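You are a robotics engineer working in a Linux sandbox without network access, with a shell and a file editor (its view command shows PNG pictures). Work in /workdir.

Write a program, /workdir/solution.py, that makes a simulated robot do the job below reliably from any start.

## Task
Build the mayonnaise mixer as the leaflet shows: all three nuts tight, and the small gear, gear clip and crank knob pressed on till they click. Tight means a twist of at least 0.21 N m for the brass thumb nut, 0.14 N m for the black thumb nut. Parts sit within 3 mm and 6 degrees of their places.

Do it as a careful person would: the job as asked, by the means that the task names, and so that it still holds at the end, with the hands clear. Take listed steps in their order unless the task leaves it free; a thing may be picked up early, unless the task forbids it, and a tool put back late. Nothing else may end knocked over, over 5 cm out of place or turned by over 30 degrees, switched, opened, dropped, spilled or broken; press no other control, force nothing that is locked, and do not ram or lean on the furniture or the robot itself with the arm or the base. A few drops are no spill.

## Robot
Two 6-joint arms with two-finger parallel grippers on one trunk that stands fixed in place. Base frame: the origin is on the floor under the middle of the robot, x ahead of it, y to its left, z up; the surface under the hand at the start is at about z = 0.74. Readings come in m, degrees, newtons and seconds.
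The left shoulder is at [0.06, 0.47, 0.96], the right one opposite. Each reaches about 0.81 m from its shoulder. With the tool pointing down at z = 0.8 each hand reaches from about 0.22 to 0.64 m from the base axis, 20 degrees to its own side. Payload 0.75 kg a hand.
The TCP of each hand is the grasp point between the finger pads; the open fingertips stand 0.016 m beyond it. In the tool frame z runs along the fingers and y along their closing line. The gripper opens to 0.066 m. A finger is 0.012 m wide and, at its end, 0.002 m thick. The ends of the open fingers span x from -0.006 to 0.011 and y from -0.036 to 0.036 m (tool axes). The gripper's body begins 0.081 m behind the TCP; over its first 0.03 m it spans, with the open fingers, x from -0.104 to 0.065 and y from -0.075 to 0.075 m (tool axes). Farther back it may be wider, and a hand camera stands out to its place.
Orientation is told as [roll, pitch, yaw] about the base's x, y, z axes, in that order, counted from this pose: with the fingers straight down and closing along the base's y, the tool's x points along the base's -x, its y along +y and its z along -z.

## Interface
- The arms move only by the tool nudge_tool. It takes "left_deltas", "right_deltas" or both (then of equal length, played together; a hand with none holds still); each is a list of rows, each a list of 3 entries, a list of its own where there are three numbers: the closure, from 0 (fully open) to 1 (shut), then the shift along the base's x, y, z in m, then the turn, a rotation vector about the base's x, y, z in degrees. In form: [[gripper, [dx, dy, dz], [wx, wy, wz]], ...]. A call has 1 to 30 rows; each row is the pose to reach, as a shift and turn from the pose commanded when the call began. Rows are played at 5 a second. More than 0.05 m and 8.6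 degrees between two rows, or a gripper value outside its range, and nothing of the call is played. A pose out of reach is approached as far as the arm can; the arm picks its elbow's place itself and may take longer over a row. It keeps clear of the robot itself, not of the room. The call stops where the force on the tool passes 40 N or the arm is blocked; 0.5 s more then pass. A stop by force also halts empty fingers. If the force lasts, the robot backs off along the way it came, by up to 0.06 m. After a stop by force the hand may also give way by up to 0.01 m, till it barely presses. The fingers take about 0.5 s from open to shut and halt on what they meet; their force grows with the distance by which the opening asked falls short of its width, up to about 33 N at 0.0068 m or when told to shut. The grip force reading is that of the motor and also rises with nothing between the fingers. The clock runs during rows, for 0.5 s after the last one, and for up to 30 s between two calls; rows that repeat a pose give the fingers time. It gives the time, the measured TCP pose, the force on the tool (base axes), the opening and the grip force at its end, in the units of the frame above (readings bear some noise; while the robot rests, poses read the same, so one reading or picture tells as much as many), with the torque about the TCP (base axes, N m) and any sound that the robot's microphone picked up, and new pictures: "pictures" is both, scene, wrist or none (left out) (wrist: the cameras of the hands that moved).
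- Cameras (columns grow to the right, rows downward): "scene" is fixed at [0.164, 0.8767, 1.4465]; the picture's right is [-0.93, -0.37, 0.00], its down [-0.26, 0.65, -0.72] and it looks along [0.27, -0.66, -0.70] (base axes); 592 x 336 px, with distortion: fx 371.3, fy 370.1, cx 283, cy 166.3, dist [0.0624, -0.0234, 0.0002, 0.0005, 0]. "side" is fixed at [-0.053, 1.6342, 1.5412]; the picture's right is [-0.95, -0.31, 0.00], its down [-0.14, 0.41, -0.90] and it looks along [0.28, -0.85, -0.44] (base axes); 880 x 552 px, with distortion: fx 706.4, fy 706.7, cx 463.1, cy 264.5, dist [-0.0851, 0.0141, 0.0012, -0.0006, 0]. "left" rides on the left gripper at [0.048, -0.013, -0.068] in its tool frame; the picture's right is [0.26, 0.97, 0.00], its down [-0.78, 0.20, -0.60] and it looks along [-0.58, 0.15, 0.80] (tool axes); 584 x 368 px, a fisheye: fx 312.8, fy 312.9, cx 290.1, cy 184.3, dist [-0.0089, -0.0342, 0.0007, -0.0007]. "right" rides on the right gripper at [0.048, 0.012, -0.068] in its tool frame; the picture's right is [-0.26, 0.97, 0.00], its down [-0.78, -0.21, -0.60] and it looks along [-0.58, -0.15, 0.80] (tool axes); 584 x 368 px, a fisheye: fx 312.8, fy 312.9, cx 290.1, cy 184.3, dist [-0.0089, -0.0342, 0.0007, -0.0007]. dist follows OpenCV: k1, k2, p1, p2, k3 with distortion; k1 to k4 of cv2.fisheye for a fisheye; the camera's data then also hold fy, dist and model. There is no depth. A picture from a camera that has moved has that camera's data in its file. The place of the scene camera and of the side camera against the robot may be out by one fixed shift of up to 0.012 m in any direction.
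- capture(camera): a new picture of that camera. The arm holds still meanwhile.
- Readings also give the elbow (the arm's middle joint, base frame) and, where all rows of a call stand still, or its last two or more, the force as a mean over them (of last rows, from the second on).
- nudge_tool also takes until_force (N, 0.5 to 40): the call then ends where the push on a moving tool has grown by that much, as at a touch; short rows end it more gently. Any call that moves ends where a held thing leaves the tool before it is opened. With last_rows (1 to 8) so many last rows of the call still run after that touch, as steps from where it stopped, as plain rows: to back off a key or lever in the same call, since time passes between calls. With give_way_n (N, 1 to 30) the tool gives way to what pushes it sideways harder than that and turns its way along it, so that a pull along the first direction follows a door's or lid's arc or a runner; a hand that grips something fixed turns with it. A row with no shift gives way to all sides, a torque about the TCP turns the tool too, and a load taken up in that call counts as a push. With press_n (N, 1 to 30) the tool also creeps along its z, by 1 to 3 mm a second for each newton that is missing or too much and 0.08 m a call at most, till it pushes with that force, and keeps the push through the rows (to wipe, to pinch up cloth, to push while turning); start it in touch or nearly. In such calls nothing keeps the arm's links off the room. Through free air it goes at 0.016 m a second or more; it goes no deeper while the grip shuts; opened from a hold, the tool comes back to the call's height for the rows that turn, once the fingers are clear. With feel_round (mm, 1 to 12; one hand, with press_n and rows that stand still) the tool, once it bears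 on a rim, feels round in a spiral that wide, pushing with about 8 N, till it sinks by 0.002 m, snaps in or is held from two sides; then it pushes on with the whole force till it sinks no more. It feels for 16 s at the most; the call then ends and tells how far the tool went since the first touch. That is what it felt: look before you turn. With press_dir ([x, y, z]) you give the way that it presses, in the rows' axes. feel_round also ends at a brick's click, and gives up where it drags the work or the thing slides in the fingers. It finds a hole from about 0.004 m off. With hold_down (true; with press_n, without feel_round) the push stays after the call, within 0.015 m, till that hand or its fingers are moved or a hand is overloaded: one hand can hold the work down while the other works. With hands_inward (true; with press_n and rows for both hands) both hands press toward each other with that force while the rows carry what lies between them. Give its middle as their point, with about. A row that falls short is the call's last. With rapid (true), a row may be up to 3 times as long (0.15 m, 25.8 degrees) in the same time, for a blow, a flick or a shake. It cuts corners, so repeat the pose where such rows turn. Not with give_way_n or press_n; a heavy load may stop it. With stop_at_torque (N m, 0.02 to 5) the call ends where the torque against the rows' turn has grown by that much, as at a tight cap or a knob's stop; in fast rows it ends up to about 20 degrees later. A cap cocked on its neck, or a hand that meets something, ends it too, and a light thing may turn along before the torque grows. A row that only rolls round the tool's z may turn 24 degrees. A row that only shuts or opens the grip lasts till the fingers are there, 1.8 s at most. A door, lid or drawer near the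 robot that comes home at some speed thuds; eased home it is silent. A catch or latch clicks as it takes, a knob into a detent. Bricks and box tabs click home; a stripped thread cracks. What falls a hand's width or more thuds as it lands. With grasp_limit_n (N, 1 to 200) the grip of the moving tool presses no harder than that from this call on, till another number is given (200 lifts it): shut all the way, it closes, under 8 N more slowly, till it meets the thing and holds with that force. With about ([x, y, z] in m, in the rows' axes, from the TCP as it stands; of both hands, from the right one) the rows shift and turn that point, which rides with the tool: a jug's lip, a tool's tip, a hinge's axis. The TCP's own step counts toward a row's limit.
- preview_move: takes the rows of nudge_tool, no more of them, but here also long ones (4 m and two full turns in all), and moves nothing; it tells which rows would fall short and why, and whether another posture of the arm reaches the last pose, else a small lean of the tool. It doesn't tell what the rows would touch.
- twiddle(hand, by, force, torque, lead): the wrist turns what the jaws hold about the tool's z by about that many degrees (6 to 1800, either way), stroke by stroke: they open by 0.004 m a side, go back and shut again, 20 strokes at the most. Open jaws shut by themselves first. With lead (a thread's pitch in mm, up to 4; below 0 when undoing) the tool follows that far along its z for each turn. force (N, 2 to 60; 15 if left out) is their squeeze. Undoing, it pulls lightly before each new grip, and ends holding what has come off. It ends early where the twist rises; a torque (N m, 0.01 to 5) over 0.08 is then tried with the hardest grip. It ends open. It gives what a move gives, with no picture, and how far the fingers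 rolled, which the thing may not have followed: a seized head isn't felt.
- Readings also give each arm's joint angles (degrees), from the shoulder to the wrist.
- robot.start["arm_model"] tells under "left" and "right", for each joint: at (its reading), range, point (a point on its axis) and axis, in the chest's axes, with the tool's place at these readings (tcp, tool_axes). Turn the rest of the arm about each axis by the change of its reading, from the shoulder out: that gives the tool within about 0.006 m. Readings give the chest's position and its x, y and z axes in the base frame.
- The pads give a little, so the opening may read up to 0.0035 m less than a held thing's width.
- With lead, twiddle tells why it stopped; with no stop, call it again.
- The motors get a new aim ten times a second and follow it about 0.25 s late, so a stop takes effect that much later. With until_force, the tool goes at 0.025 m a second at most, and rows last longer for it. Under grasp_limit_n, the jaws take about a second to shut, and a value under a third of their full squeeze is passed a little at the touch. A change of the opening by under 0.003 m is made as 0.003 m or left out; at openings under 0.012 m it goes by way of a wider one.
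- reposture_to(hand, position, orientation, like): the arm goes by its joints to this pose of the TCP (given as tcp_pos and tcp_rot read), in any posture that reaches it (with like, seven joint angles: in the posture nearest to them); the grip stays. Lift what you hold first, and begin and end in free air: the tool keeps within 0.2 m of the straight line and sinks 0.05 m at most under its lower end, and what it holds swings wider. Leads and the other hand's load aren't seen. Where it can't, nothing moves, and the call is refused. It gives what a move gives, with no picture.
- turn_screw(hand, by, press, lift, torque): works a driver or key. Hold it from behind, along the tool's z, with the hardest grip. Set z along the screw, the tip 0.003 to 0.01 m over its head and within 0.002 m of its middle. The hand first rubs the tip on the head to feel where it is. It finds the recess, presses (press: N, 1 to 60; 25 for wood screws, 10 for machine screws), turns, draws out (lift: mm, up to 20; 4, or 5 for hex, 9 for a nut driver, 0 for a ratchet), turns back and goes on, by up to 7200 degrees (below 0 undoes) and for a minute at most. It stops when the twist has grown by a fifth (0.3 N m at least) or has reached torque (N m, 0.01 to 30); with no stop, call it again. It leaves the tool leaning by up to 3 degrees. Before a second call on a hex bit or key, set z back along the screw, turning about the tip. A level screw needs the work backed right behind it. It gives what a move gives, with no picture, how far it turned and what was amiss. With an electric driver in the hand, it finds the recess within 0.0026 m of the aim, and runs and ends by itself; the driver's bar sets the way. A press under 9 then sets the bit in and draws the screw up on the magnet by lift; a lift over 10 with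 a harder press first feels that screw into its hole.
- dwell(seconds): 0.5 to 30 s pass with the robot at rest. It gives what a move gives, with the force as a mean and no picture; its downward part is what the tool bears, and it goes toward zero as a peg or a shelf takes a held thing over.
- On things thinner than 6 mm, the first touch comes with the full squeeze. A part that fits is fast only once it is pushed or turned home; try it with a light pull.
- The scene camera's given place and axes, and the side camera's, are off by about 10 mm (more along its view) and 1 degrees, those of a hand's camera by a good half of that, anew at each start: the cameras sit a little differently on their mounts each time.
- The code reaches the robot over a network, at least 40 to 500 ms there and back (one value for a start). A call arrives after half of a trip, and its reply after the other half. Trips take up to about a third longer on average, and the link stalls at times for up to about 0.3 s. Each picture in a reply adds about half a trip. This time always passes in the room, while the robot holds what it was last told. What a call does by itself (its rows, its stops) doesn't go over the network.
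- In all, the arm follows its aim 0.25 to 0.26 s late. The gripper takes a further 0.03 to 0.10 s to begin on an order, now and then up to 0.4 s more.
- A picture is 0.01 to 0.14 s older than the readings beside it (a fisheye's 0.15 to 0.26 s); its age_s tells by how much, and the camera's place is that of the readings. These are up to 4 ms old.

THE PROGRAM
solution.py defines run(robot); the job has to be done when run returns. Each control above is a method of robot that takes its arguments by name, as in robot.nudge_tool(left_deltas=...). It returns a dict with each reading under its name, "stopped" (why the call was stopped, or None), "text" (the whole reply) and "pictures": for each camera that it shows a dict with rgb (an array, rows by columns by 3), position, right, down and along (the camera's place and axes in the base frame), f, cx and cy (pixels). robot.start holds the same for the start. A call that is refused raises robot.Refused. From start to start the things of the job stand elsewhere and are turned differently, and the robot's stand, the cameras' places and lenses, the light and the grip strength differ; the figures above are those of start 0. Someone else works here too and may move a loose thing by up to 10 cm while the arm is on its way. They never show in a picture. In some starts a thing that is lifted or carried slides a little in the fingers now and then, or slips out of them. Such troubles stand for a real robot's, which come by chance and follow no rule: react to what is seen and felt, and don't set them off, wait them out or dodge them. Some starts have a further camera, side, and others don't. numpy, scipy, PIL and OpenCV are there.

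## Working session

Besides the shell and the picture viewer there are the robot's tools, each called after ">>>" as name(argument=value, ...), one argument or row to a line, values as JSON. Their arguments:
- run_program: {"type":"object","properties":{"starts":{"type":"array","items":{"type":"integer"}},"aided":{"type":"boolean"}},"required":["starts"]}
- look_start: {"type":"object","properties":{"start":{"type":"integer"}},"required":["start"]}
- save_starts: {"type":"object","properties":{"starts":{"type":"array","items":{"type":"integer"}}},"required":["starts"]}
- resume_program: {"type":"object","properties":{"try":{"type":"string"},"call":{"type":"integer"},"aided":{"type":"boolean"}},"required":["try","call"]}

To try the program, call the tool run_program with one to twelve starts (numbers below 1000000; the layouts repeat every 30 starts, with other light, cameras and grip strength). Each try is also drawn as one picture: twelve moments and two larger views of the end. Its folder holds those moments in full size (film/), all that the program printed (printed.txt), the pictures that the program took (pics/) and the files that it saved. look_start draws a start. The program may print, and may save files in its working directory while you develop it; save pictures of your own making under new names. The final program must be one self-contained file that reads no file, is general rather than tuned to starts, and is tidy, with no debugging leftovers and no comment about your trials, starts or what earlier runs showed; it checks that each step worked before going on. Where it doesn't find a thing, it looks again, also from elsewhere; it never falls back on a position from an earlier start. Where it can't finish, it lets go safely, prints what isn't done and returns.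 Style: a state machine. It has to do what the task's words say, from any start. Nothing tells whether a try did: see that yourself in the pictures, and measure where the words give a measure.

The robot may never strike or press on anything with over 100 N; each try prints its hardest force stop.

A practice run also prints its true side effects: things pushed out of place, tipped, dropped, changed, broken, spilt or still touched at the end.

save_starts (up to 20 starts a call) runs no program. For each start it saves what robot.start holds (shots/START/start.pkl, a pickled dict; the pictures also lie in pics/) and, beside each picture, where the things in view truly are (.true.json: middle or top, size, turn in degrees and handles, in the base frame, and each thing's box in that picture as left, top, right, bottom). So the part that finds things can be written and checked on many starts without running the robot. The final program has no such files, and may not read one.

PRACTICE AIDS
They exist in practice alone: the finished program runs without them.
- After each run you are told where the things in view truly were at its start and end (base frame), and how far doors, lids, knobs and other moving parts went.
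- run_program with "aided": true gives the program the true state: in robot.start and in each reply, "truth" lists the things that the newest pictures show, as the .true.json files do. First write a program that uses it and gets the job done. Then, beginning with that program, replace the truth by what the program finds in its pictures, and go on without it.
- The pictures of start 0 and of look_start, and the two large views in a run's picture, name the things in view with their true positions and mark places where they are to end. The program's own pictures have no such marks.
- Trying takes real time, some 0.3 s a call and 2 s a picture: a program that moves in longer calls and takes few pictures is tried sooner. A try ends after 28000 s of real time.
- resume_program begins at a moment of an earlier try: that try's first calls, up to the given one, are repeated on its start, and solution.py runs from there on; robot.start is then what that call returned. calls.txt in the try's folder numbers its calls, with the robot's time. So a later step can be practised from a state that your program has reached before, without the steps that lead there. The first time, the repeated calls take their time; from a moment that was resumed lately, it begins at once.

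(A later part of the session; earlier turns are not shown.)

```bash
cd /workdir; cat src/35_parts.py src/50_planning.py
```

```text
# ----------------------------------------------------------------------------
# The parts: how they look, where the fingers may take them, and where they go.
# ----------------------------------------------------------------------------
@dataclass
class Grip:
    pose: np.ndarray    # of the tool, in the part's frame
    touch: np.ndarray    # the point between the pads, in the part's frame
    lean: float
    width: float
    opening: float
    cost: float


def grips(touch, width, ways=(0,), most_lean=60, cost=0.0, depths=(10, 6, 3), slacks=(14, 7), floor=-99.0):
    """The ways to take a part at one spot: closing across each of these ways, leaning, more or less deep, but
    with no corner of the fingertips under the floor."""
    found = []
    for lean in (lean for a in (0, 10, *range(20, 141, 8)) if a <= most_lean for lean in {a, -a}):
        sin, cos = abs(np.sin(np.radians(lean))), max(np.cos(np.radians(lean)), 0.01)
        deepest = (touch[2] - floor - 7.5 * sin) / cos
        for depth in sorted({min(depth, deepest) for depth in depths if deepest > 1}):
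            found += [Grip(pose(touch) @ spin(2, way) @ spin(1, 180 + lean) @ shift(x=-1.5, z=depth - FINGERTIP), np.array(touch, float),
                           lean, width, min(width + slack, FULL_OPENING), cost + (lean / 55) ** 2 + 3 / (depth + 1) + 4 / slack)
                      for way in ways for slack in slacks]
    return found


class Part:
    """A kind of part. Its frame has z along its axis, from its lower end. Its tint is the logarithm of red and of
    blue over green, and its period is the turn that leaves it the same. It is looked for at its tilts, after a fall
    at its tumbles too, and it may be put down at its rests."""

    def __init__(self, name, shape, grips, tint=None, period=0.0, tilts=(0,), tumbles=(), rests=(0,)):
        self.name, self.shape, self.grips, self.tint, self.period = name, shape, grips, tint, period
        self.tilts, self.tumbles, self.rests = tilts, tumbles, rests
        low, high = shape.skin.min(0), shape.skin.max(0)
        self.size = norm(high - low)
        points = np.column_stack(grid(*np.linspace(low, high, 24).T))
        core = points[shape.distance(points, opaque=True) < -1.2]
        self.middle, self.core = core.mean(0), core[::1 + len(core) // 150]
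        self.spins = spin(2, np.arange(0, 360, period or 15))


def jar():
    s = Shape(3).circle(55.2, 74.5).circle(51.2, 74.5).circle(51.2, 3.2).circle(55.2, 0, weight=0.5).line((0, 0, 0), (0, 0, 74), 55.2)
    s.tube(55.2, 0, 75, bore=51.2, opaque=False).tube(55.2, 0, 3.2, opaque=False)
    s.spacing = 1
    s.rod(9.05, 3.2, 25.3).circle(9.05, 25.3).circle(6.1, 25.3).circle(9.05, 3.2, weight=0.5)
    return Part('jar', s, grips((53.2, 0, 62), 4, (90, 270), 52, depths=(12,), slacks=(20,)))


def beater():
    s = Shape(1).rod(3.75, 76.9, 109.5).circle(2.75, 111).rod(3.75, 0, 57.6, weight=0.4).tube(2.75, 109, 111)
    s.rod(6.8, 57.6, 76.9).circle(6.8, 76.9).circle(6.8, 57.6, weight=0.5).tube(36, 5, 52, opaque=False)
    s.spacing = 2.5
    for T in spin(2, np.arange(6) * 60):
        for a, b in (((6, 0, 59.9), (33.2, 0, 49.7)), ((35.2, 0, 44.7), (35.2, 0, 8.4)), ((32.2, 0, 5.4), (22, 0, 5.4))):
            s.line(*apply(T, [a, b]), 0.9, weight=0.5)
    return Part('beater', s, grips((0, 0, 70), 13.6, (0, 15, 30, 45), depths=(7,), slacks=(16,)), period=60, tumbles=(9,))


def collar():
    s = Shape(2.5).circle(58.2, 13.4).circle(44.1, 13.4).circle(58.2, 6.9).circle(44.1, 0, weight=0.6).circle(49, 0, weight=0.5)
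    s.tube(58.2, 6.9, 13.4, bore=44.1).tube(49, 0, 8, bore=44.1)
    return Part('collar', s, grips((51.1, 0, 10), 14.1, (90, 270), 52, depths=(8, 4)), (0.48, -0.53), tilts=(0, 11))


def deck():
    corners = [(-45.1, -100.2), (12.1, -100.2), (12.1, -22.1), (114.2, -22.1), (114.2, 22.1), (12.1, 22.1), (12.1, 100.2), (-45.1, 100.2)]
    s = Shape(2.5).outline(corners, 9.8).outline(corners, 0, weight=0.4).box(-45.1, 12.1, -100.2, 100.2, 0, 9.8).box(7, 114.2, -22.1, 22.1, 0, 9.8)
    s.spacing = 1.2
    for side in (1, -1):
        s.circle(8, 9.8, (-15, side * 85)).circle(15, 9.8, (-28, side * 24)).circle(8.65, 9.8, (-28, side * 24))
    s.circle(8, 9.8)
    for x, top in ((33.1, 28), (93.8, 42)):
        s.rod(3.85, 9.8, top - 1, (x, 0)).circle(3.15, top, (x, 0), weight=0.5)
    across_bar = [grip for y in (38, -38) for grip in grips((-16.5, y, 5), 57.2, (90, 270), 52, 0.5, (9,), (14,))]
    return Part('deck', s, grips((26, 0, 5), 44.2, (0, 180), 52, depths=(9,)) + across_bar, (0.04, -0.11), period=360)


def nut(name, r, tint, tilts):
    s = Shape(1).circle(r, 15).circle(r, 5.5).rod(r, 5.5, 15).circle(4.35, 15)
    s.rod(8.5, 0, 5.5, weight=0.5).circle(8.5, 0, weight=0.5).circle(4.35, 0, weight=0.5)
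    return Part(name, s, grips((0, 0, 10.5), 2 * r, most_lean=140, depths=(7, 3.5), floor=2), tint,
                tilts=tilts, tumbles=(23, 40, 90, 180), rests=(0, 90))


def small_gear():
    s = Shape(1).teeth(10, 9.6, 15, 10, 2.2, 0.6).rod(8.4, 10, 20.2).circle(8.4, 20.2)
    return Part('small gear', s, grips((0, 0, 17.5), 16.8, (0, 18), 44, depths=(6,), slacks=(16, 8), floor=11.3)
                + grips((0, 0, 7.5), 28.8, (0,), 36, 0.5, depths=(6,), floor=1.3), GREY, 36, (0, 20, 39))


def middle_gear():
    s = Shape(1.3).teeth(16, 17, 22.3, 9.7, 2.1, 0.56).circle(4.35, 9.7, weight=2)
    return Part('middle gear', s, grips((0, 0, 7.5), 44, (0, 11.25), depths=(6,), floor=1.3), (-0.45, 0.48), 22.5, (0, 10, 21, 33))


def clip():
    s = Shape(0.8).rod(8.5, 0, 11.8).circle(8.5, 0).circle(8.5, 11.8).circle(6.5, 13.9).tube(6.5, 11, 13.9).circle(4, 0, weight=0.5)
    return Part('clip', s, grips((0, 0, 8.5), 17, depths=(7,), floor=1.5) + grips((0, 0, 7), 17, most_lean=140, cost=1.0, depths=(5,)),
                GREY, tumbles=(90, 180), rests=(0, 90))


def large_gear():
    s = Shape(2).teeth(32, 37.5, 42.4, 10, 2.1, 0.6)
    s.spacing = 1
    s.rod(11.8, 10, 22).circle(11.8, 22).circle(11.8, 10, weight=0.5).circle(4.4, 22).add(PIN)
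    return Part('large gear', s, grips((0, 0, 19), 23.6, range(0, 360, 15), depths=(7,), slacks=(12,), floor=11.3), (1.2, -0.13), 360, (0, 12))


def knob():
    s = Shape(1).rod(8.5, 0, 30).line((0, 0, 30), (0, 0, 36), 8.5, end_radius=11.5).rod(11.5, 36, 49.5).tube(8.5, 29, 37)
    s.circle(8.5, 0).circle(5.5, 0).circle(11.5, 36, weight=0.5).circle(9.8, 49.5, radius=1.7).tube(9.8, 49, 50).tube(9.8, 49, 51.2, opaque=False)
    return Part('knob', s, grips((0, 0, 42), 23, most_lean=140) + grips((0, 0, 21), 17, most_lean=132, cost=0.3, depths=(6, 3)),
                (0.25, -0.39), tilts=(0, 85), tumbles=(70, 100, 180), rests=(0, 85))


def dripper(name, tint):
    s = Shape(1.3).rod(14.9, 11.1, 53.6).circle(14.9, 53.6).circle(11.5, 53.6).circle(14.9, 11.1).rod(4.9, 0, 11.1).circle(4.9, 0)
    return Part(name, s, grips((0, 0, 42), 29.8, most_lean=140, depths=(11, 7, 3.5)) + grips((0, 0, 26), 29.8, most_lean=124, cost=0.3, depths=(9,)),
                tint, tilts=(0, 90), tumbles=(70, 110, 180), rests=(0, 90))


def needle():
    s = Shape(1).rod(1.6, 0, 46.7, weight=0.7).rod(7.8, 46.7, 58.2).circle(7.8, 46.7).circle(7.8, 58.2, weight=0.7)
    s.circle(5.8, 60.1, weight=0.7).tube(5.8, 57, 60.1)
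    return Part('needle', s, grips((0, 0, 53), 15.6, most_lean=140, depths=(6, 4, 2)), GREY, tilts=(0, 70, 83, 96, 109, 180), rests=(83,))


def leaflet():
    """The leaflet on its easel, with the lines that are printed on it."""
    def at(y, up):
        return up * 0.5, y, up * 0.866
    s = Shape(5).hull([at(y, up) for y in (211, -211) for up in (0, 305)] + [(170, 211, 0), (170, -211, 0)])
    for y, low, high, weight in ((211, 3, 305, 0.5), (-211, 3, 305, 0.5), (120, 12, 276, 0.5), (39, 12, 276, 0.5), (-108, 17, 78, 4), (-177, 17, 78, 4)):
        s.line(at(y, low), at(y, high), weight=weight)
    for up, left, right, weight in ((3, 211, -211, 1), (100, 201, -201, 0.5), (17, -108, -177, 4), (78, -108, -177, 4)):
        s.line(at(left, up), at(right, up), weight=weight)
    board = Part('leaflet', s, [], period=360)
    board.middle, board.size = np.array(at(-142, 48)), 180
    return board


CRANK_PIN, GREY = (29.1, 0), (0.01, 0.0)
PIN = Shape(0.7).rod(3.95, 10, 21.3, CRANK_PIN).circle(3.95, 21.3, CRANK_PIN).circle(3.95, 10, CRANK_PIN).circle(2.9, 22.5, CRANK_PIN)
PARTS = {part.name: part for part in (
    jar(), beater(), collar(), deck(), nut('brass nut', 14.7, (0.28, -1.08), (0, 23, 40, 57, 73, 90)), small_gear(), middle_gear(), clip(), large_gear(),
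    nut('black nut', 13.3, GREY, (0,)), knob(), dripper('oil dripper', (0.25, -1.5)), dripper('lemon dripper', (-0.55, -0.91)), needle())}
LEAFLET = leaflet()


# ----------------------------------------------------------------------------
# Planning: clearance, ways through free air, and places to look from.
# ----------------------------------------------------------------------------
GAZE = unit([0, -0.24, 1])    # where a thing is best seen in a hand camera: just beyond the fingertips
STANDOFF = 42.0    # how far behind its grip the tool takes a last look
LIFT = 32.0    # how far a part is lifted off its ground


class Trouble(Exception):
    """A step can't be done the way it was tried."""


def distances(points, obstacles, far):
    """How far each point is from the (shape, pose) obstacles, up to a limit."""
    free = np.full(len(points), float(far))
    x, y, z = points.T.copy()
    for shape, T in obstacles if len(points) else ():
        skin = apply(T, shape.skin)
        low, high = skin.min(0) - far, skin.max(0) + far
        near = np.flatnonzero((z < high[2]) & (y > low[1]) & (y < high[1]) & (x > low[0]) & (x < high[0]))
        if len(near):
            free[near] = np.minimum(free[near], shape.distance(apply(inv(T), points[near])))
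    return free


def clearance(poses, points, obstacles, far=60.0):
    """For each pose of the points: how far they stay from the obstacles, beyond the room that they need."""
    free = distances(apply(poses, points[:, :3]).reshape(-1, 3), obstacles, far)
    return (free.reshape(len(poses), len(points)) - points[:, 3]).min(1)


def moving_points(hand):
    points = gripper_points(max(hand.opening, FULL_OPENING * (1 - hand.closure)))
    if hand.load:
        points = np.vstack([points, np.pad(apply(hand.load[1], hand.load[0].skin), ((0, 0), (0, 1)))])
    return points


def travel(hand, q, obstacles, room=20.0, **options):
    """Goes to a posture through free air, in an arch as high as it has to be."""
    points, begin = moving_points(hand), hand.joints
    best = None
    for rise in (0, 6, 12, 20, 30, 42):
        up = np.array([0, -rise, 0, 0, 0, 0])
        corners = [begin + 0.04 * (q - begin) + up, q + 0.04 * (begin - q) + up, q] if rise else [q]
        fine = np.concatenate([np.linspace(a, b, 2 + int(np.abs(b - a).max() / 2.5)) for a, b in zip([begin] + corners, corners)])
        poses = hand.tool_at(fine)
        free = clearance(poses, points, obstacles)
        need = np.minimum.reduce([np.full(len(fine), room)] + [
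            free[end] - 2 + 0.25 * np.linalg.norm(poses[:, :3, 3] - poses[end, :3, 3], axis=1) for end in (0, -1)])
        spare = (free - need).min()
        if best is None or spare > best[0]:
            best = spare, corners
        if spare > 0:
            break
    reply = hand.swing_through(best[1], **options)
    if reply['stopped'] or hand.fell_short:
        raise Trouble(f'the {hand.name} arm did not get through ({reply["stopped"] or "out of reach"})')
    return reply


def lookouts(hand, point, distance, obstacles, room=15.0):
    """The postures from which the hand's camera sees the point: joints, and the direction from point to camera."""
    way, lean, roll = grid(np.arange(0, 360, 30), np.arange(5, 66, 10), np.arange(0, 360, 20))
    frames = pose(point) @ spin(2, way) @ spin(1, lean) @ shift(z=distance)
    tools = frames @ spin(2, roll) @ swing(GAZE, -Z) @ inv(hand.mount)
    q = hand.joints_for(tools)
    ok = hand.margin(q) > 3
    ok[ok] = clearance(tools[ok], moving_points(hand), obstacles) > room
    return q[ok], frames[ok, :3, 2]


def effort(hand, q, begin=None):
    """About the seconds that it takes to get to each posture."""
    return np.linalg.norm((q - (hand.joints if begin is None else begin)) * (1.3, 1.3, 1, 0.8, 0.8, 0.8), axis=-1) / 37


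def look_from(hand, q, obstacles):
    travel(hand, q, obstacles, rest=2, pictures='wrist')
    return hand.view()


def access(hand, tools, opening, rise, obstacles, care=1.0):
    """For each tool pose, what it costs to come and go there: with open fingers along the tool, and from above.
    A stretched arm moves less exactly, which counts as much as the care."""
    stations = np.stack([tools @ shift(z=-back) for back in (0, 10, 24, STANDOFF)] + [shift(z=rise) @ tools], 1)
    q = hand.joints_for(stations)
    spare = hand.margin(q).min(1)
    cost = np.where((spare > 0) & (np.ptp(q, axis=1).max(1) < 50), 3 / (2 + np.abs(spare)), np.inf)
    points, free = gripper_points(opening), np.full(len(tools), np.inf)
    for k in range(4):
        ok = np.isfinite(cost)
        free[ok] = np.minimum(free[ok], clearance(stations[ok, k], points, obstacles, 14.0) - 0.5 * k)
        cost[free < 0.3] = np.inf
    stretch = (np.maximum(70 - q[:, 0, 2], 0) / 26) ** 2
    return cost + 3 / (0.7 + np.clip(free, 0, 4)) + (q[:, 0, 3] / 150) ** 2 + (q[:, 0, 5] / 300) ** 2 + care * stretch


def grip_costs(hand, grips, poses, rise, obstacles, care=1.0):
    """The cost of access for each grip (rows) with the part at each pose (columns)."""
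    tools = poses @ np.array([grip.pose for grip in grips])[:, None]
    openings = np.array([grip.opening for grip in grips])
    costs = np.zeros(tools.shape[:2])
    for opening in set(openings):
        rows = openings == opening
        costs[rows] = access(hand, tools[rows].reshape(-1, 4, 4), opening, rise, obstacles, care).reshape(-1, len(poses))
    return costs


@dataclass
class Hold:
    """A hand's grip on a part, and the pose of the part that suits it best out of several."""
    cost: float
    hand: Hand
    grip: Grip
    pose: np.ndarray


def holds(hands, part, poses, rise, obstacles, care=1.0, extra=0.0):
    """A hold for each hand and grip."""
    return [Hold(grip.cost / 2 + row.min(), hand, grip, poses[row.argmin()]) for hand in hands
            for grip, row in zip(part.grips, grip_costs(hand, part.grips, poses, rise, obstacles, care) + extra)]


def choice_of(options):
    """The best holds, no two of them with the same hand and lean."""
    kept = {}
    for hold in sorted(options, key=lambda hold: hold.cost):
        if np.isfinite(hold.cost):
            kept.setdefault((hold.hand, hold.grip.lean), hold)
    return list(kept.values())[:14]


def resting_poses(part, tilt, things):
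    """Poses at that tilt on free spots of the tray. Those of one row differ only by a turn about the part's axis."""
    spots = np.column_stack(grid(np.arange(-155, 120, 12), np.arange(-380, 381, 12), [8]))
    reach = np.linalg.norm(apply(spin(1, tilt), part.shape.skin - part.middle)[:, :2], axis=1).max()
    spots = spots[(distances(spots, things, reach + 20) > reach + 12) & (off_tray(spots) < -reach - 3)] * (1, 1, 0)
    lying = spin(1, tilt) @ pose(-part.middle)
    lying = shift(z=-apply(lying, part.shape.skin)[:, 2].min()) @ lying
    ways, twins = (np.arange(0, 360, 30), (0, 180)) if tilt else ([0], np.arange(0, 360, 15))
    return (pose(spots[::1 + len(spots) // 36])[:, None] @ spin(2, ways) @ lying).reshape(-1, 1, 4, 4) @ spin(2, twins)


def plan_stopover(part, takes, gives, things, obstacles):
    """Where to put the part down so that it can be taken anew for one of the holds that give it to its place:
    the cost in all, the hold that takes it now, and its pose there."""
    def costs_at(poses, hold):
        costs = grip_costs(hold.hand, [hold.grip], poses.reshape(-1, 4, 4), LIFT, obstacles, 0.5)
        return hold.cost + hold.grip.cost / 2 + costs.reshape(poses.shape[:2])
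    best, takes = (np.inf, None, None), choice_of(takes)
    for poses in (resting_poses(part, tilt, things) for tilt in part.rests):
        if len(poses) and takes:
            onward = np.min([costs_at(poses, hold).min(1) for hold in choice_of(gives)] + [np.full(len(poses), 30)], 0)
            costs = np.array([costs_at(poses, hold) for hold in takes]) + onward[:, None]
            k, row, twin = np.unravel_index(costs.argmin(), costs.shape)
            best = min(best, (costs.min(), takes[k], poses[row, twin]), key=lambda plan: plan[0])
    return best
```

```bash
cd /workdir; cat src/30_shapes.py dev/harness.py dev/m1.py dev/plan_test.py dev/build.py dev/find_test.py
```

```text
# ----------------------------------------------------------------------------
# The shapes of the gripper, the mixer's base and what stands round it.
# ----------------------------------------------------------------------------
FINGERTIP, FULL_OPENING = 16.0, 66.0
POSTS = ((-15, 85), (-15, -85), (93.8, 0))
TABLE_TOP, BLOCK_TOP, BASE_TOP, POST_TOP, DECK_TOP, STUD_TOP = -12.0, 12.0, 18.0, 108.0, 118.0, 129.1


def finger_shape(opening):
    """Both fingers in the tool frame, as they look."""
    s = Shape()
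    for side in (1, -1):
        def at(x, y, z):
            return np.array([x, side * (y + opening / 2), z])
        near, far, near_out, far_out = at(8.9, -0.2, 14.4), at(-1, -0.2, 14.4), at(8.9, 1.4, 14.4), at(-1, 1.4, 14.4)
        knee, knee_out, back = at(16.4, 3.9, -24), at(16.4, 18.9, -24), at(-20.3, 5.1, -40)
        s.line(near, far, weight=2).line(near_out, knee_out).line(far, back).line(near, knee, weight=0.5)
        s.hull([near, far, near_out, far_out, knee, knee_out, back, at(-31, 8, -70), at(-31, 32, -70),
                at(19, 8, -70), at(19, 32, -70)])
        s.hull([at(x, y, z) for x, z in ((16, -24), (23, -31), (26.5, -40), (25, -52), (10, -60), (5, -30))
                for y in (4.5, 25)])
    return s


def gripper_points(opening):
    """Points on the outside of the gripper in the tool frame, each with the room that it needs round it."""
    points = []
    for z in (16, 12, 7, 1, -7, -15, -24, -33, -43, -55, -68):
        x0, x1, y0, y1, room = (np.interp(-z, (-16, 0, 24, 40, 70), ends) for ends in (
            (-6, -7, -15, -21, -31), (9, 12, 16.5, 26.5, 26.5), (0, 0, 4, 5, 8), (2, 8, 19, 27, 40), (0, 0, 1, 2, 4)))
        points += [(x, side * (y + opening / 2), z, room) for x in (x0, (x0 + x1) / 2, x1) for y in (y0, y1) for side in (1, -1)]
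    for xs, ys, zs in (((-28, 0, 28), np.linspace(-75, 75, 7), (-83, -112)), ((-104, -80, -55), (-24, 0, 24), (-83, -130)),
                       ((34, 64), (-33, 0, 33), (-62, -98)), ((-35, 35), (-35, 35), (-145, -180, -215))):
        points += zip(*grid(xs, ys, zs, [8]))
    return np.array(points)


def base_shape():
    s = Shape(4.0).outline([(-74, -104.2), (114.2, -104.2), (114.2, 104.2), (-74, 104.2)], 16.6)
    s.box(-74, 114.2, -104.2, 104.2, 0, 16.6).tube(60.3, 16, 22.5, bore=56.9)
    s.spacing = 2.5
    s.circle(56.9, 22.5, weight=0.5).circle(60.3, 22.5, weight=0.5).circle(56.9, 17, weight=0.5).circle(60.3, 17, weight=0.5)
    s.spacing = 1.5
    for at in POSTS:
        s.rod(8.7, BASE_TOP, POST_TOP, at, weight=0.5).circle(8.7, POST_TOP, at)
    for at in POSTS[:2]:
        s.rod(3.75, POST_TOP, STUD_TOP - 1, at).circle(3.05, STUD_TOP, at, weight=0.5)
    return s


def tray_shape():
    s = Shape(8.0).box(-169.3, 129.3, -399.3, 399.3, TABLE_TOP, -0.7)
    for z in (-0.7, TABLE_TOP):
        s.outline([(-169.3, -399.3), (129.3, -399.3), (129.3, 399.3), (-169.3, 399.3)], z)
    return s


def stand_shapes():
    """The holders on the tray."""
    stands = [(x, y, r, h) for x, r, h in ((-54.7, 10.8, 11.7), (-121.7, 8.1, 23.7)) for y in (275, 340)]
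    stands += [(-79.8, 180, 9.9, 21.7), (-125, 65, 3.9, 15)]
    blocks = ((-40, 18, -200, -190), (-40, 18, -310, -300), (99, 109, -275, -225))
    return [Shape().tube(r, 0, h, (x, y)) for x, y, r, h in stands] + [Shape().box(*sides, 0, BLOCK_TOP) for sides in blocks]


def upright(*shapes):
    """The shapes as (shape, pose) pairs."""
    return [(shape, np.eye(4)) for shape in shapes]


BASE, STANDS = base_shape(), stand_shapes()
FIXTURE = tray_shape().add(BASE)
SURFACES = Shape().box(-900, 600, -1200, 1200, -200, TABLE_TOP), Shape().box(-170, 130, -400, 400, -200, 0)
ROBOT_PLATE = Shape().box(-300, 172, -610, 610, 600, 845)    # in the robot's frame
# The room that the hands keep out of till they have seen what is in it.
ROOM_FOR_PARTS = Shape().box(-230, 200, -700, 750, 0, 110)
ROOM_FOR_LEAFLET = Shape().hull([(x, y, z) for x, z in ((190, -12), (270, 270), (400, 270), (400, -12)) for y in (-330, 330)])




# ---- DEV HARNESS ----
import pickle as _pk, time as _tm, traceback as _tb, sys as _sys, types as _ty, os as _os
class Logged:
    def __init__(s,robot,n=0):
        s._r=robot; s.start=robot.start; s.Refused=robot.Refused; s.n=n; s.calls=[]; s.views=[]; s.t=robot.start.get('t',0); s.truth={}; s.seen(robot.start)
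    def seen(s,rep):
        for name in {t['name'] for t in rep.get('truth',[])}: s.truth[name]=[t for t in rep['truth'] if t['name']==name]
    def __getattr__(s,name):
        def f(**kw):
            rep=getattr(s._r,name)(**kw); s.n+=1; s.t=rep.get('t',s.t); s.seen(rep)
            s.calls.append(dict(n=s.n,name=name,kw=kw,rep={k:v for k,v in rep.items() if k!='pictures'}))
            for c,p in rep.get('pictures',{}).items(): p['n']=s.n; p['cam']=c; _os.makedirs('my',exist_ok=True); cv2.imwrite(f'my/{s.n:03d}_{c}.png',p['rgb'][:,:,::-1],[cv2.IMWRITE_PNG_COMPRESSION,1])
            return rep
        return f
LOG=None; _logf=None
def note(*a):
    global _logf
    if _logf is None: _logf=open('log.txt','a')
    np.set_printoptions(precision=2,suppress=True,linewidth=200)
    print(f'[{LOG.n} {LOG.t:.0f}s cpu{_tm.process_time():.0f}]' if LOG else '',*[round(float(x),2) if isinstance(x,(float,np.floating)) else x for x in a],file=_logf,flush=True)
def brief(r): return {k:(v[:70] if isinstance(v,str) else v) for k,v in r.items() if k not in('text','truth','pictures','t') and v is not None and not k.startswith(('left_','right_','chest','stopped in')) and 'joints allow' not in k}
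_view0=Hand.view
def _view(self):
    v=_view0(self); picture=self.reply['pictures'][self.name]; v.n=picture.get('n')
    LOG.views.append(dict(n=v.n,cam=self.name,pose=v.pose,mount=self.mount,opening=self.opening,reading=self.reading,cast=self.cast,tag=getattr(LOG,'__dict__').get('tag'),load=self.load and ([n for n,p in PARTS.items() if p.shape is self.load[0]][0],self.load[1]),lens={k:x for k,x in picture.items() if k!='rgb'}))
    return v
Hand.view=_view
TRUE={'jar':'mixer jar','collar':'splash collar','deck':'gear deck','brass nut':'brass thumb nut','black nut':'black thumb nut','clip':'gear clip','knob':'crank knob','needle':'drip needle'}
def truth_of(job,thing,at=None):
    ts=LOG.truth.get(TRUE.get(thing.part.name,thing.part.name),[])
    if not ts: return ''
    O=np.mean([h.shoulder-h.errors[:3] for h in job.scene.hands],0); O=np.array([round((O[0]-15)/50)*50+15,round((O[1]+2)/50)*50-2,752.])
    at=thing.middle if at is None else at
    t=min(ts,key=lambda t:norm(np.array(t['centre'])*1000-O-at))
    return f"TRUE {(np.array(t['centre'])*1000-O).round().astype(int)} z {(np.array(t['foot_top_z'])*1000-752).round().astype(int)} tilt {t['tilt']}"
class _P(_pk.Pickler):
    def persistent_id(s,o):
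        if isinstance(o,Logged): return ('robot',)
        if isinstance(o,type) and globals().get(o.__name__) is o and o.__module__==Hand.__module__: return ('g',o.__name__)
        if 'Part' in globals() and isinstance(o,Part): return ('part',o.name)
        if isinstance(o,Shape):
            for n,p in PARTS.items():
                if p.shape is o: return ('shape',n)
            for n in ('BASE','ROOM_FOR_PARTS','ROOM_FOR_LEAFLET'):
                if o is globals()[n]: return ('g',n)
            if o is LEAFLET.shape: return ('leaflet',)
        if isinstance(o,dict) and 'pictures' in o: return ('reply',_pk.dumps({k:v for k,v in o.items() if k!='pictures'}))
        if isinstance(o,View): return ('none',)
class _U(_pk.Unpickler):
    def persistent_load(s,p):
        return LOG if p[0]=='robot' else LEAFLET.shape if p[0]=='leaflet' else globals()[p[1]] if p[0]=='g' else PARTS[p[1]] if p[0]=='part' else PARTS[p[1]].shape if p[0]=='shape' else _pk.loads(p[1]) if p[0]=='reply' else None
def checkpoint(state,label=''):
    _os.makedirs('ck',exist_ok=True); LOG.tag=(label,state[0].scene.things.index(state[0].step))
    with open(f'ck/{LOG.n}.pkl','wb') as f: _P(f).dump(state)
    if LOG.n-getattr(checkpoint,'n',0)>60: flush(); checkpoint.n=LOG.n
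def restore(path):
    with open(path,'rb') as f: return _U(f).load()
def flush():
    with open('log.pkl','wb') as f: _pk.dump(dict(calls=LOG.calls,views=LOG.views),f)
def begin(robot):
    if 'RESUME' in globals():
        job,state=restore(f'{RESUME[0]}/ck/{RESUME[1]}.pkl'); job.step.setbacks=min(job.step.setbacks,3)
        for a,b in zip(job.scene.things,kit()): a.seat,a.depth,a.joint,a.rise=b.seat,b.depth,b.joint,b.rise
        return job,getattr(job,'choose_part' if state=='finish' else state)
    job=Assembly(robot); return job,job.get_ready
def run(robot):
    global LOG,RESUME
    if 'RESUMES' in globals() and robot.start['t']>0:
        RESUME=min(RESUMES,key=lambda r:norm(np.subtract(r[2],list(robot.start['left_tcp_pos'])+list(robot.start['right_tcp_pos']))))
    LOG=Logged(robot,globals().get('RESUME',(0,0))[1])
    try: main(LOG)
    except Exception: note(_tb.format_exc()); print(_tb.format_exc()[-700:])
    flush()
def yaw_of(thing):
    return [t['yaw'] for t in LOG.truth.get(TRUE.get(thing.part.name,thing.part.name),[])]
def main(robot):
    job,state=begin(robot)
    job.run(state)
    left=[t.part.name for t in job.scene.things if not t.done]
    print('Not done:',left) if left else print('built'); note('END',left)
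"""plan_test.py runs... : plans every step offline from runs/X/job.pkl (survey poses, set on the ground)"""
exec(open('/workdir/dev/lib.py').read())
VERBOSE=False
Scene.use=lambda s,h: setattr(s,'hand',h)
for run in sys.argv[1:]:
    job=restore(f'runs/{run}/job.pkl'); scene=job.scene; out=[]; t0=time.time(); worst=0
    for th in scene.things:
        th.stopovers=th.searches=th.doubts=0
        if th.pose is None: out.append('MISSING '+th.part.name); th.pose=th.place; th.placed=th.done=True
        elif above_ground(th.part,th.pose)<0: th.pose=shift(z=-above_ground(th.part,th.pose))@th.pose
    state=job.choose_part; s=''
    for k in range(200):
        t1=time.time(); name=state.__name__; th=job.thing
        if name=='finish': break
        try:
            if name=='look_at_part': state=job.plan_move
            elif name=='take_part':
                s+=f' {th.part.name.replace(" ","")[:6]}:{scene.hand.name[0]}{job.grip.lean}'; th.pose=job.goal; state=job.choose_part
                if job.stopover: th.stopovers+=th is job.step; s+=f'>({angle(th.pose[:3,2],Z):.0f})'+'!'*(th is not job.step)
                else: th.placed=th.done=True; s+=f'@{heading(th.pose[:3,0]):.0f}'*(th.part.name=='large gear')
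            else: state=state()
        except Trouble as e:
            s+=f' FAIL({e} {th.middle.astype(int)} {angle(th.pose[:3,2],Z):.0f})'; state=job.choose_part
            if th is job.step: th.pose=th.place; th.placed=th.done=True
        worst=max(worst,time.time()-t1)
    print(run[-2:],f'{time.time()-t0:.0f}s/{worst:.0f}s',*out,s,flush=True)
"""python3 dev/build.py [main.py] [run call] : src + harness + main -> solution.py ; no args: final build"""
import sys,glob,re
src=''.join(open(f).read() for f in sorted(glob.glob('/workdir/src/[0-9]*.py')))
if len(sys.argv)>1:
    src+=open('/workdir/dev/harness.py').read()
    if len(sys.argv)>2:
        import pickle
        class U(pickle.Unpickler): pass
        L=[]
        for run,n in zip(sys.argv[2::2],sys.argv[3::2]):
            c=[c for c in pickle.load(open(f'/workdir/runs/{run}/log.pkl','rb'))['calls'] if c['n']<=int(n) and 'left_tcp_pos' in c['rep']][-1]['rep']
            L.append((f'/workdir/runs/{run}',int(n),list(c['left_tcp_pos'])+list(c['right_tcp_pos'])))
        src+=f"RESUMES={L}\n"
    src+=open(sys.argv[1]).read()
else:
    out=[]; 
    for l in src.split('\n'):
        if re.match(r'\s*(note|checkpoint)\(',l): continue
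        out.append(l)
    src='\n'.join(out).rstrip()+'\n'
src="import os as _o\nfor _k in ('OMP_NUM_THREADS','OPENBLAS_NUM_THREADS'): _o.environ[_k]='1'\n"*(len(sys.argv)>1)+src
compile(src,'solution.py','exec'); open('/workdir/solution.py','w').write(src); print(len(src.split('\n')),'lines')
"""find_test.py runs... : the survey's finding, offline, against the truth; saves runs/X/job.pkl"""
exec(open('/workdir/dev/lib.py').read())
claims=[]
def note(*a):
    if a[0]=='claim': claims.append(a)
for run in sys.argv[1:]:
    st=int(run.split('start')[1]); O=true_origin(st); log=loadlog(run); claims.clear(); t0=time.time()
    job,_=restore(sorted(glob.glob(f'runs/{run}/ck/*.pkl'),key=lambda f:int(os.path.basename(f)[:-4]))[0]); scene=job.scene
    vs=getviews(run,lambda d:d['tag']=='survey' or isinstance(d['tag'],tuple) and d['tag'][0]=='survey')
    for v in vs: v.hand=[h for h in scene.hands if h.name==v.d['cam']][0]; v.cast=v.hand.cast
    scene.things=kit(); scene.look_over=lambda *a: vs; job.survey(); del scene.look_over; out=[]
    for th in scene.things:
        if th.pose is None: out.append('MISSING '+th.part.name); continue
        c=apply(th.pose,(0,0,th.part.shape.skin[:,2].max()/2)); ts=[t for cl in log['calls'] for t in cl['rep'].get('truth',[]) if t['name']==TRUE.get(th.part.name,th.part.name)]
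        t=min(ts,key=lambda t:norm(np.array(t['centre'])*1000-O-c)); d=norm(np.array(t['centre'])*1000-O-c); a=angle(th.pose[:3,2],Z)
        if th.part.name!='deck' and (d>7 or abs(a-t['tilt'])>12): out.append(f"{th.part.name} off {d:.0f} tilt {a:.0f}/{t['tilt']}")
    job.step=scene.things[0]
    with open(f'runs/{run}/job.pkl','wb') as f: _P(f).dump(job)
    print(st,f'{time.time()-t0:.0f}s','weak:',*[f'{c[1]} {c[2]:.2f}' for c in claims if c[4] and c[2]<0.47],'| false:',*[f'{c[1]} {c[2]:.2f}{c[3][:2].astype(int)}' for c in claims if not c[4] and c[2]>0.3],'|',*out,flush=True)
```

```bash
cd /workdir; cat src/40_arm.py src/60_calibration.py
```

```text
# ----------------------------------------------------------------------------
# The arms: kinematics, their errors as the pictures show them, and moves that allow for the joints' friction.
# ----------------------------------------------------------------------------
SIDE = {'left': 1, 'right': -1}
UPPER_ARM, FOREARM, HAND, CRANK = np.hypot(300, 60), 300.0, 200.0, np.degrees(np.arctan2(60, 300))
FLANGE = spin(1, 90)
LOWEST, HIGHEST = np.array([-120, -80, 27, -165, 14, -170]), np.array([120, 66, 160, 165, 122, 170])
PLAY = np.array([0.29, 0.07, 0.18, 0.12, 0.13, 0.25])    # how far a joint trails its command,
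DRAG = np.array([0, 0.08, 0.057, 0, 0, 0])    # and how much further for the weight that it bears
SAG = np.array([0, 0.145, 0.096, 0.3, 0.3, 0])
STIFFNESS = np.array([1.6, 5.3, 4.3, 1.5, 1.6, 0.54])    # N m for each degree


def joint_frames(q):
    """The frames after each of the six joints, and the tool's, from the shoulder."""
    frames = [spin(2, q[..., 0])]
    frames.append(frames[-1] @ spin(1, q[..., 1] + CRANK))
    frames.append(frames[-1] @ shift(z=UPPER_ARM) @ spin(1, q[..., 2] - CRANK - 90))
    frames.append(frames[-1] @ shift(x=FOREARM) @ spin(0, q[..., 3]))
    frames.append(frames[-1] @ spin(1, q[..., 4]))
    frames.append(frames[-1] @ spin(0, q[..., 5]))
    return frames + [frames[-1] @ shift(x=HAND) @ FLANGE]


def joints_for(T):
    """The joint angles for tool poses told from the shoulder. Out of reach, the elbow comes out straight."""
    way = apply(T, -HAND * Z)
    far = np.clip(np.linalg.norm(way, axis=-1), 50, UPPER_ARM + FOREARM - 1e-6)
    bend = 180 - np.degrees(np.arccos((UPPER_ARM ** 2 + FOREARM ** 2 - far ** 2) / (2 * UPPER_ARM * FOREARM)))
    lift = np.degrees(np.arccos((UPPER_ARM ** 2 + far ** 2 - FOREARM ** 2) / (2 * UPPER_ARM * far)))
    arm = [heading(way), angle(way, Z) - lift - CRANK, bend + CRANK]
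    M = inv(spin(2, arm[0]) @ spin(1, arm[1] + arm[2] - 90)) @ T @ inv(FLANGE)
    wrist = [np.arctan2(M[..., 1, 0], -M[..., 2, 0]), np.arccos(np.clip(M[..., 0, 0], -1, 1)), np.arctan2(M[..., 0, 1], M[..., 0, 2])]
    return np.stack(arm + [np.degrees(a) for a in wrist], -1)


def jacobian(q, point=(0, 0, 0)):
    """For a degree of each joint: the shift of a point that rides with the tool, and the turn."""
    frames = np.array(joint_frames(q))
    axes = frames[np.arange(6), :3, (2, 1, 1, 0, 1, 0)]
    return np.column_stack([np.radians(np.cross(axes, apply(frames[6], point) - frames[:6, :3, 3])), axes]).T


def command_for(q, side):
    """The command that brings the joints to q from that side."""
    lever = jacobian(q, (0, 0, -160))[2]
    return q + SAG * lever + side * (PLAY + DRAG * np.abs(lever))


class Hand:
    def __init__(self, robot, name, origin):
        self.robot, self.name = robot, name
        self.shoulder = 1000 * (np.array(robot.start['chest position']) + robot.start['arm_model'][name]['point'][1])
        self.clicks = 0    # how many have been heard
        self.read(robot.start)
        self.told_mount = inv(pose(self.shoulder) @ joint_frames(self.reading)[-1]) @ View(robot.start['pictures'][name]).pose
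        # The shoulder's place, the joints' offsets, and the shift and turn of the camera on its mount.
        self.expected = np.r_[self.shoulder - origin, np.zeros(12)]
        self.doubt = np.array([25, 25, 15, 2, 2, 2, 3, 3, 3, 5, 5, 5, 0.5, 0.5, 0.5])
        self.errors = self.expected.copy()
        self.sightings = []
        self.side = np.zeros(6)    # the way that each joint last went
        self.lead = command_for(self.joints, self.side) - self.joints    # how far its command is ahead of it
        self.closure = 0.0
        self.load = None    # the shape in the fingers, and its pose in the tool frame
        self.cast = np.zeros(2)

    def read(self, reply):
        self.reply = reply
        axes = Rotation.from_euler('xyz', reply[self.name + '_tcp_rot'], degrees=True).as_matrix() @ np.diag([-1, 1, -1])
        T = pose(1000 * np.array(reply[self.name + '_tcp_pos']) - self.shoulder, axes)
        sign = -SIDE[self.name]
        q = np.delete(reply[self.name + '_joint angles'], 2) * (sign, 1, 1, sign, 1, sign)
        J = jacobian(q)
        self.reading = q + np.linalg.solve(J.T @ J + np.eye(6), J.T @ twist(T, joint_frames(q)[-1]))
        self.opening, self.squeeze = 1000 * reply[self.name + '_opening'], reply[self.name + '_grasp_force']
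        self.clicks += any(word in str(reply.get('heard')) for word in ('snap', 'click'))

    @property
    def joints(self):
        return self.reading + self.errors[3:9]

    @property
    def mount(self):
        return pose(self.errors[9:12]) @ turn(self.errors[12:], self.told_mount[:3, 3]) @ self.told_mount

    @property
    def tool(self):
        return self.tool_at(self.joints)

    def tool_at(self, q):
        return pose(self.errors[:3]) @ joint_frames(q)[-1]

    def joints_for(self, T):
        return joints_for(pose(-self.errors[:3]) @ T)

    def margin(self, q):
        """How many degrees the joints have to spare; below zero where the arm can't take that posture."""
        q = q - self.errors[3:9] * (1, 1, 0, 1, 1, 1)
        spare = np.minimum(q - LOWEST, HIGHEST - q)
        spare[..., 2] -= max(self.errors[5], 0)
        return spare.min(-1)

    def learn(self):
        """Finds the errors that best explain where the camera was seen to be."""
        trust = np.ones(len(self.sightings))
        for _ in range(4):
            normal = np.diag(self.doubt ** -2.0)
            pull = normal @ (self.expected - self.errors)
            for k, (reading, camera, spread) in enumerate(self.sightings):
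                q, mount = reading + self.errors[3:9], self.mount
                tool = self.tool_at(q)
                J = np.column_stack([np.eye(6, 3), jacobian(q, mount[:3, 3]), np.kron(np.eye(2), tool[:3, :3])])
                miss, weight = twist(camera, tool @ mount), np.linalg.inv(spread)
                normal += trust[k] * J.T @ weight @ J
                pull += trust[k] * J.T @ weight @ miss
                trust[k] = 1 / (1 + miss @ weight @ miss / 25) if _ else 1
            self.errors = self.errors + np.linalg.solve(normal, pull)

    def follow(self, path, rest=0, push=0.0, touching=False, **options):
        """Goes through the joint angles of the path, leading each joint by its play and by the push. In free air,
        where the arm comes to rest tells how far off its command is. Gives the last reply."""
        begin = here = self.joints
        side, aims = self.side, [here + self.lead]
        for q, extra in zip(path, np.broadcast_to(push, np.shape(path))):
            goes = np.abs(q - here) > 0.04
            here, side = np.where(goes, q, here), np.where(goes, np.sign(q - here), side)
            aims.append(command_for(here, side) + extra)
        poses = list(joint_frames(np.array(aims) - self.errors[3:9])[-1])
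        rows = poses[:1]
        for A, B in zip(poses, poses[1:]):
            count = int(np.ceil(max(np.divide(gap(A, B), (49, 8.4))) / (3 if options.get('rapid') else 1) + 1e-9))
            rows += [blend(A, B, (k + 1) / count) for k in range(count)]
        rows += rows[-1:] * rest
        while len(rows) > 1:
            last = len(rows) <= 31
            count = len(rows) - 1 if last else min(30, len(rows) - 5)
            self.nudge([twist(T, rows[0]) for T in rows[1:count + 1]], **{k: v for k, v in options.items() if last or k != 'pictures'})
            if self.reply['stopped'] or self.fell_short:
                self.forget_command()
                return self.reply
            rows = rows[count:]
        trust = 0.0 if touching else 0.6 if np.abs(here - begin).max() < 8 else 1.0
        self.side, self.lead = side, aims[-1] + trust * (command_for(self.joints, side) - aims[-1]) - self.joints
        return self.reply

    def forget_command(self):
        self.side = np.zeros(6)
        self.lead = command_for(self.joints, self.side) - self.joints

    def nudge(self, steps, **options):
        rows = [[self.closure, [float(a) / 1000 for a in step[:3]], [float(a) for a in step[3:]]] for step in steps]
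        before = self.reading
        self.read(self.robot.nudge_tool(**{self.name + '_deltas': rows}, **options))
        self.lead = self.lead + before - self.reading
        return self.reply

    @property
    def fell_short(self):
        return any('out of reach' in key for key in self.reply)

    def set_opening(self, width):
        self.closure = float(np.clip(1 - width / FULL_OPENING, 0, 1))

    def swing_through(self, corners, speed=1.0, **options):
        """Goes by the joints through these postures, starting and ending gently."""
        corners = np.array([self.joints, *corners])
        fine = np.concatenate([np.linspace(a, b, 12, endpoint=False) for a, b in zip(corners, corners[1:])] + [corners[-1:]])
        poses = self.tool_at(fine)
        steps = twist(poses[1:], poses[:-1])
        cost = np.maximum(np.linalg.norm(steps[:, :3], axis=1) / 38, np.linalg.norm(steps[:, 3:], axis=1) / 7.5) / speed
        done = np.r_[0, np.cumsum(cost + 1e-6)]
        pace = np.ones(int(np.ceil(done[-1] + 1.2)))
        pace[[0, -1]] = 0.4
        marks = np.cumsum(pace) / pace.sum() * done[-1]
        return self.follow(np.column_stack([np.interp(marks, done, joint) for joint in fine.T]), **options)

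    def straight_to(self, T, step=12.0, **options):
        begin = self.tool
        count = int(np.ceil(max(np.divide(gap(begin, T), (step, 4))) + 1e-9))
        return self.follow(self.joints_for(np.array([blend(begin, T, (k + 1) / count) for k in range(count)])), **options)

    def wrist_step(self, point, aside, roll=(0, 0, 0)):
        """The joints' steps that shift a point of the tool a little sideways, by the light wrist joints mostly."""
        weights = np.array([1, 1, 0.3, 0.4, 0.4, 1.5])
        J = weights[:, None] * jacobian(self.joints, point)
        goal = weights * np.concatenate([aside, np.broadcast_to(roll, np.shape(aside))], -1)
        return goal @ J @ np.linalg.inv(J.T @ J + np.diag([300, 3000, 600, 0.1, 0.1, 0.1]))

    def steer(self, T, point, step=3.0, **options):
        """Takes a point of the tool to where the pose T has it. The wrist makes up for a small miss sideways."""
        miss = twist(T @ pose(point), self.tool @ pose(point))
        if norm(miss[:2]) > 3.5 or norm(miss[3:]) > 2:
            return self.straight_to(T, step, **options)
        aside = self.wrist_step(point, miss[:3] * (1, 1, 0), miss[3:])
        fall = miss[2] - jacobian(self.joints, point)[2] @ aside
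        shares = np.linspace(0, 1, 2 + int(abs(fall) / step))[1:]
        return self.follow(self.joints_for(shift(z=shares * fall * (abs(fall) > 0.7)) @ self.tool) + aside, **options)

    def settle(self, T, point, within=0.7, tries=3):
        """Steers till the point is in its place."""
        for _ in range(tries):
            miss = apply(T, point) - apply(self.tool, point)
            if norm(miss[:2]) < within and abs(miss[2]) < 1.8:
                break
            self.steer(shift(z=-miss[2] * (abs(miss[2]) < 1.8)) @ T, point)

    def bearing(self, force, point):
        """How far the joints' commands have to lead for a point of the tool to bear down with that force."""
        return -np.degrees(jacobian(self.joints, point)[2]) * force / 1000 / STIFFNESS

    def view(self):
        """The hand camera's picture where the hand is, with the camera's true pose."""
        if self.name not in self.reply.get('pictures', ()):
            self.reply = {**self.reply, 'pictures': self.robot.capture(camera=self.name)['pictures']}
        view = View(self.reply['pictures'][self.name])
        view.hand, view.pose, view.cast = self, self.tool @ self.mount, self.cast
        view.blockers = [(finger_shape(self.opening), inv(self.mount))]
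        if self.load:
            view.blockers.append((self.load[0], inv(self.mount) @ self.load[1]))
        return view


# ----------------------------------------------------------------------------
# Finding the mixer, and measuring the arms against it.
# ----------------------------------------------------------------------------
TABLE_HEIGHT = 740.0
SIGHTING_NOISE = np.diag(np.square([0.3, 0.3, 0.3, 0.06, 0.06, 0.06]))


def teal_middle(view, height):
    """The middle of the largest teal patch, taken to lie at that height."""
    r, g, b = np.moveaxis(view.smooth, 2, 0)
    teal = (g > 1.35 * r + 8) & (b > 1.25 * r + 6) & (b < 1.25 * g) & (g < 1.45 * b)
    count, labels, stats, _ = cv2.connectedComponentsWithStats(cv2.morphologyEx(teal.astype(np.uint8), cv2.MORPH_OPEN, np.ones((3, 3))))
    if count < 2 or stats[1:, 4].max() < 150:
        return None
    largest = view.at_height(np.argwhere(labels == 1 + stats[1:, 4].argmax())[:, ::-1], height)
    points = view.at_height(np.argwhere(labels > 0)[:, ::-1], height)
    points = points[np.linalg.norm(points - np.median(largest, 0), axis=1) < 190]
    return np.percentile(points, (4, 96), axis=0).mean(0)


def find_mixer(robot):
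    """The mixer's origin in the robot's frame, roughly."""
    for camera in ('scene', 'side', 'left', 'right'):
        if camera in robot.start['pictures']:
            view = View(robot.start['pictures'][camera])
            middle = teal_middle(view, TABLE_HEIGHT - TABLE_TOP + BASE_TOP)
            if middle is not None:
                guess = pose(middle - (20, 0, BASE_TOP))
                found = slide_shape(view, FIXTURE, guess, 35)[1]
                return view.at_height(view.project(found[:3, 3]), guess[2, 3])
    raise Trouble('the mixer base is nowhere to be seen')


def measure_fingers(hand, view, wide):
    """The camera's mount as the fingers' edges show it, and the score of the fit."""
    placed, blockers = view.pose, view.blockers
    view.pose, view.blockers = hand.told_mount, []
    shape, known = blockers[0][0], hand.told_mount @ inv(hand.mount)
    starts = [known] + (list(shift(*grid((-7, 0, 7), (-7, 0, 7)))) if wide else [])
    fit = max((fit_shape([view], shape, np.eye(4), [5, 5, 5, 0.5, 0.5, 0.5], 14 if wide else 5, start=T) for T in starts),
              key=lambda f: f.score)
    view.pose, view.blockers = placed, blockers
    return fit.score, twist(inv(fit.pose) @ hand.told_mount, hand.told_mount)


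def sight_mixer(hand, view, shape, others=(), wide=False):
    """Fits the fixed shape to the picture and tells the hand where its camera was. False if it isn't seen."""
    eye, tool = view.pose[:3, 3], hand.tool
    doubt = [30, 30, 30, 8, 8, 8] if wide else [3, 3, 3, 1, 1, 1]
    fit = fit_shape([view], shape, np.eye(4), doubt, 10 if wide else 4, others, pivot=eye)
    if wide and fit.score < 0.55:
        matches = [slide_shape(view, shape, turn(roll * tool[:3, 2] + pitch * tool[:3, 1], tool[:3, 3]), 75)
                   for roll, pitch in zip(*grid(range(-12, 13, 3), (-4, 0, 4)))]
        fits = [fit_shape([view], shape, T, doubt, 10, pivot=eye) for _, T in sorted(matches, key=lambda m: -m[0])[:4]]
        fit = max(fits + [fit], key=lambda f: f.score)
    note('sight', fit.score, fit.count, twist(inv(fit.pose) @ view.pose, view.pose))
    if fit.score < 0.4 or fit.count < 80:
        return False
    hand.sightings.append((hand.reading, inv(fit.pose) @ view.pose, 4 * fit.spread + SIGHTING_NOISE))
    hand.learn()
    view.pose = inv(fit.pose) @ view.pose
    return True


def calibrate(hand, obstacles):
    """Looks at the base from postures that tell most about the arm's errors."""
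    hand.sightings = []
    q = np.vstack([lookouts(hand, (10, 30 * SIDE[hand.name], 40), distance, obstacles, 38)[0] for distance in (230, 300, 380)])
    q = q[clearance(shift(z=-35) @ hand.tool_at(q), moving_points(hand), obstacles) > 34]
    q = q[::1 + len(q) // 400]
    slopes = np.array([np.column_stack([np.eye(6, 3), jacobian(a, hand.mount[:3, 3]), np.kron(np.eye(2), hand.tool_at(a)[:3, :3])]) for a in q])
    news = np.swapaxes(slopes, 1, 2) @ np.linalg.inv(2 * SIGHTING_NOISE) @ slopes
    known, fingers = np.diag(hand.doubt ** -2.0), []
    for _ in range(18):
        gain = np.linalg.slogdet(known + news)[1]
        choice = np.argmax(gain - 0.45 * effort(hand, q))
        view = look_from(hand, q[choice], obstacles)
        fingers.append(measure_fingers(hand, view, wide=sum(score > 0.7 for score, _ in fingers) < 2))
        best = max(score for score, _ in fingers)
        if best > 0.55:
            hand.expected[9:] = np.median([error for score, error in fingers if score > best - 0.15], 0)
            hand.doubt[9:] = (0.4, 0.4, 0.4, 0.3, 0.3, 0.3)
            hand.learn()
        view = hand.view()
        if sight_mixer(hand, view, FIXTURE, wide=True):
            known = known + news[choice]
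        note(hand.name, 'calibration', len(hand.sightings), fingers[-1][0], hand.errors)
        q, news = np.delete(q, choice, 0), np.delete(news, choice, 0)
        if len(hand.sightings) >= 10:
            return
    raise Trouble(f'the {hand.name} camera did not find the base often enough')


def park(hand, obstacles):
    travel(hand, np.array([-15.0 * SIDE[hand.name], -35, 105, 0, 95, 0]), obstacles)
```

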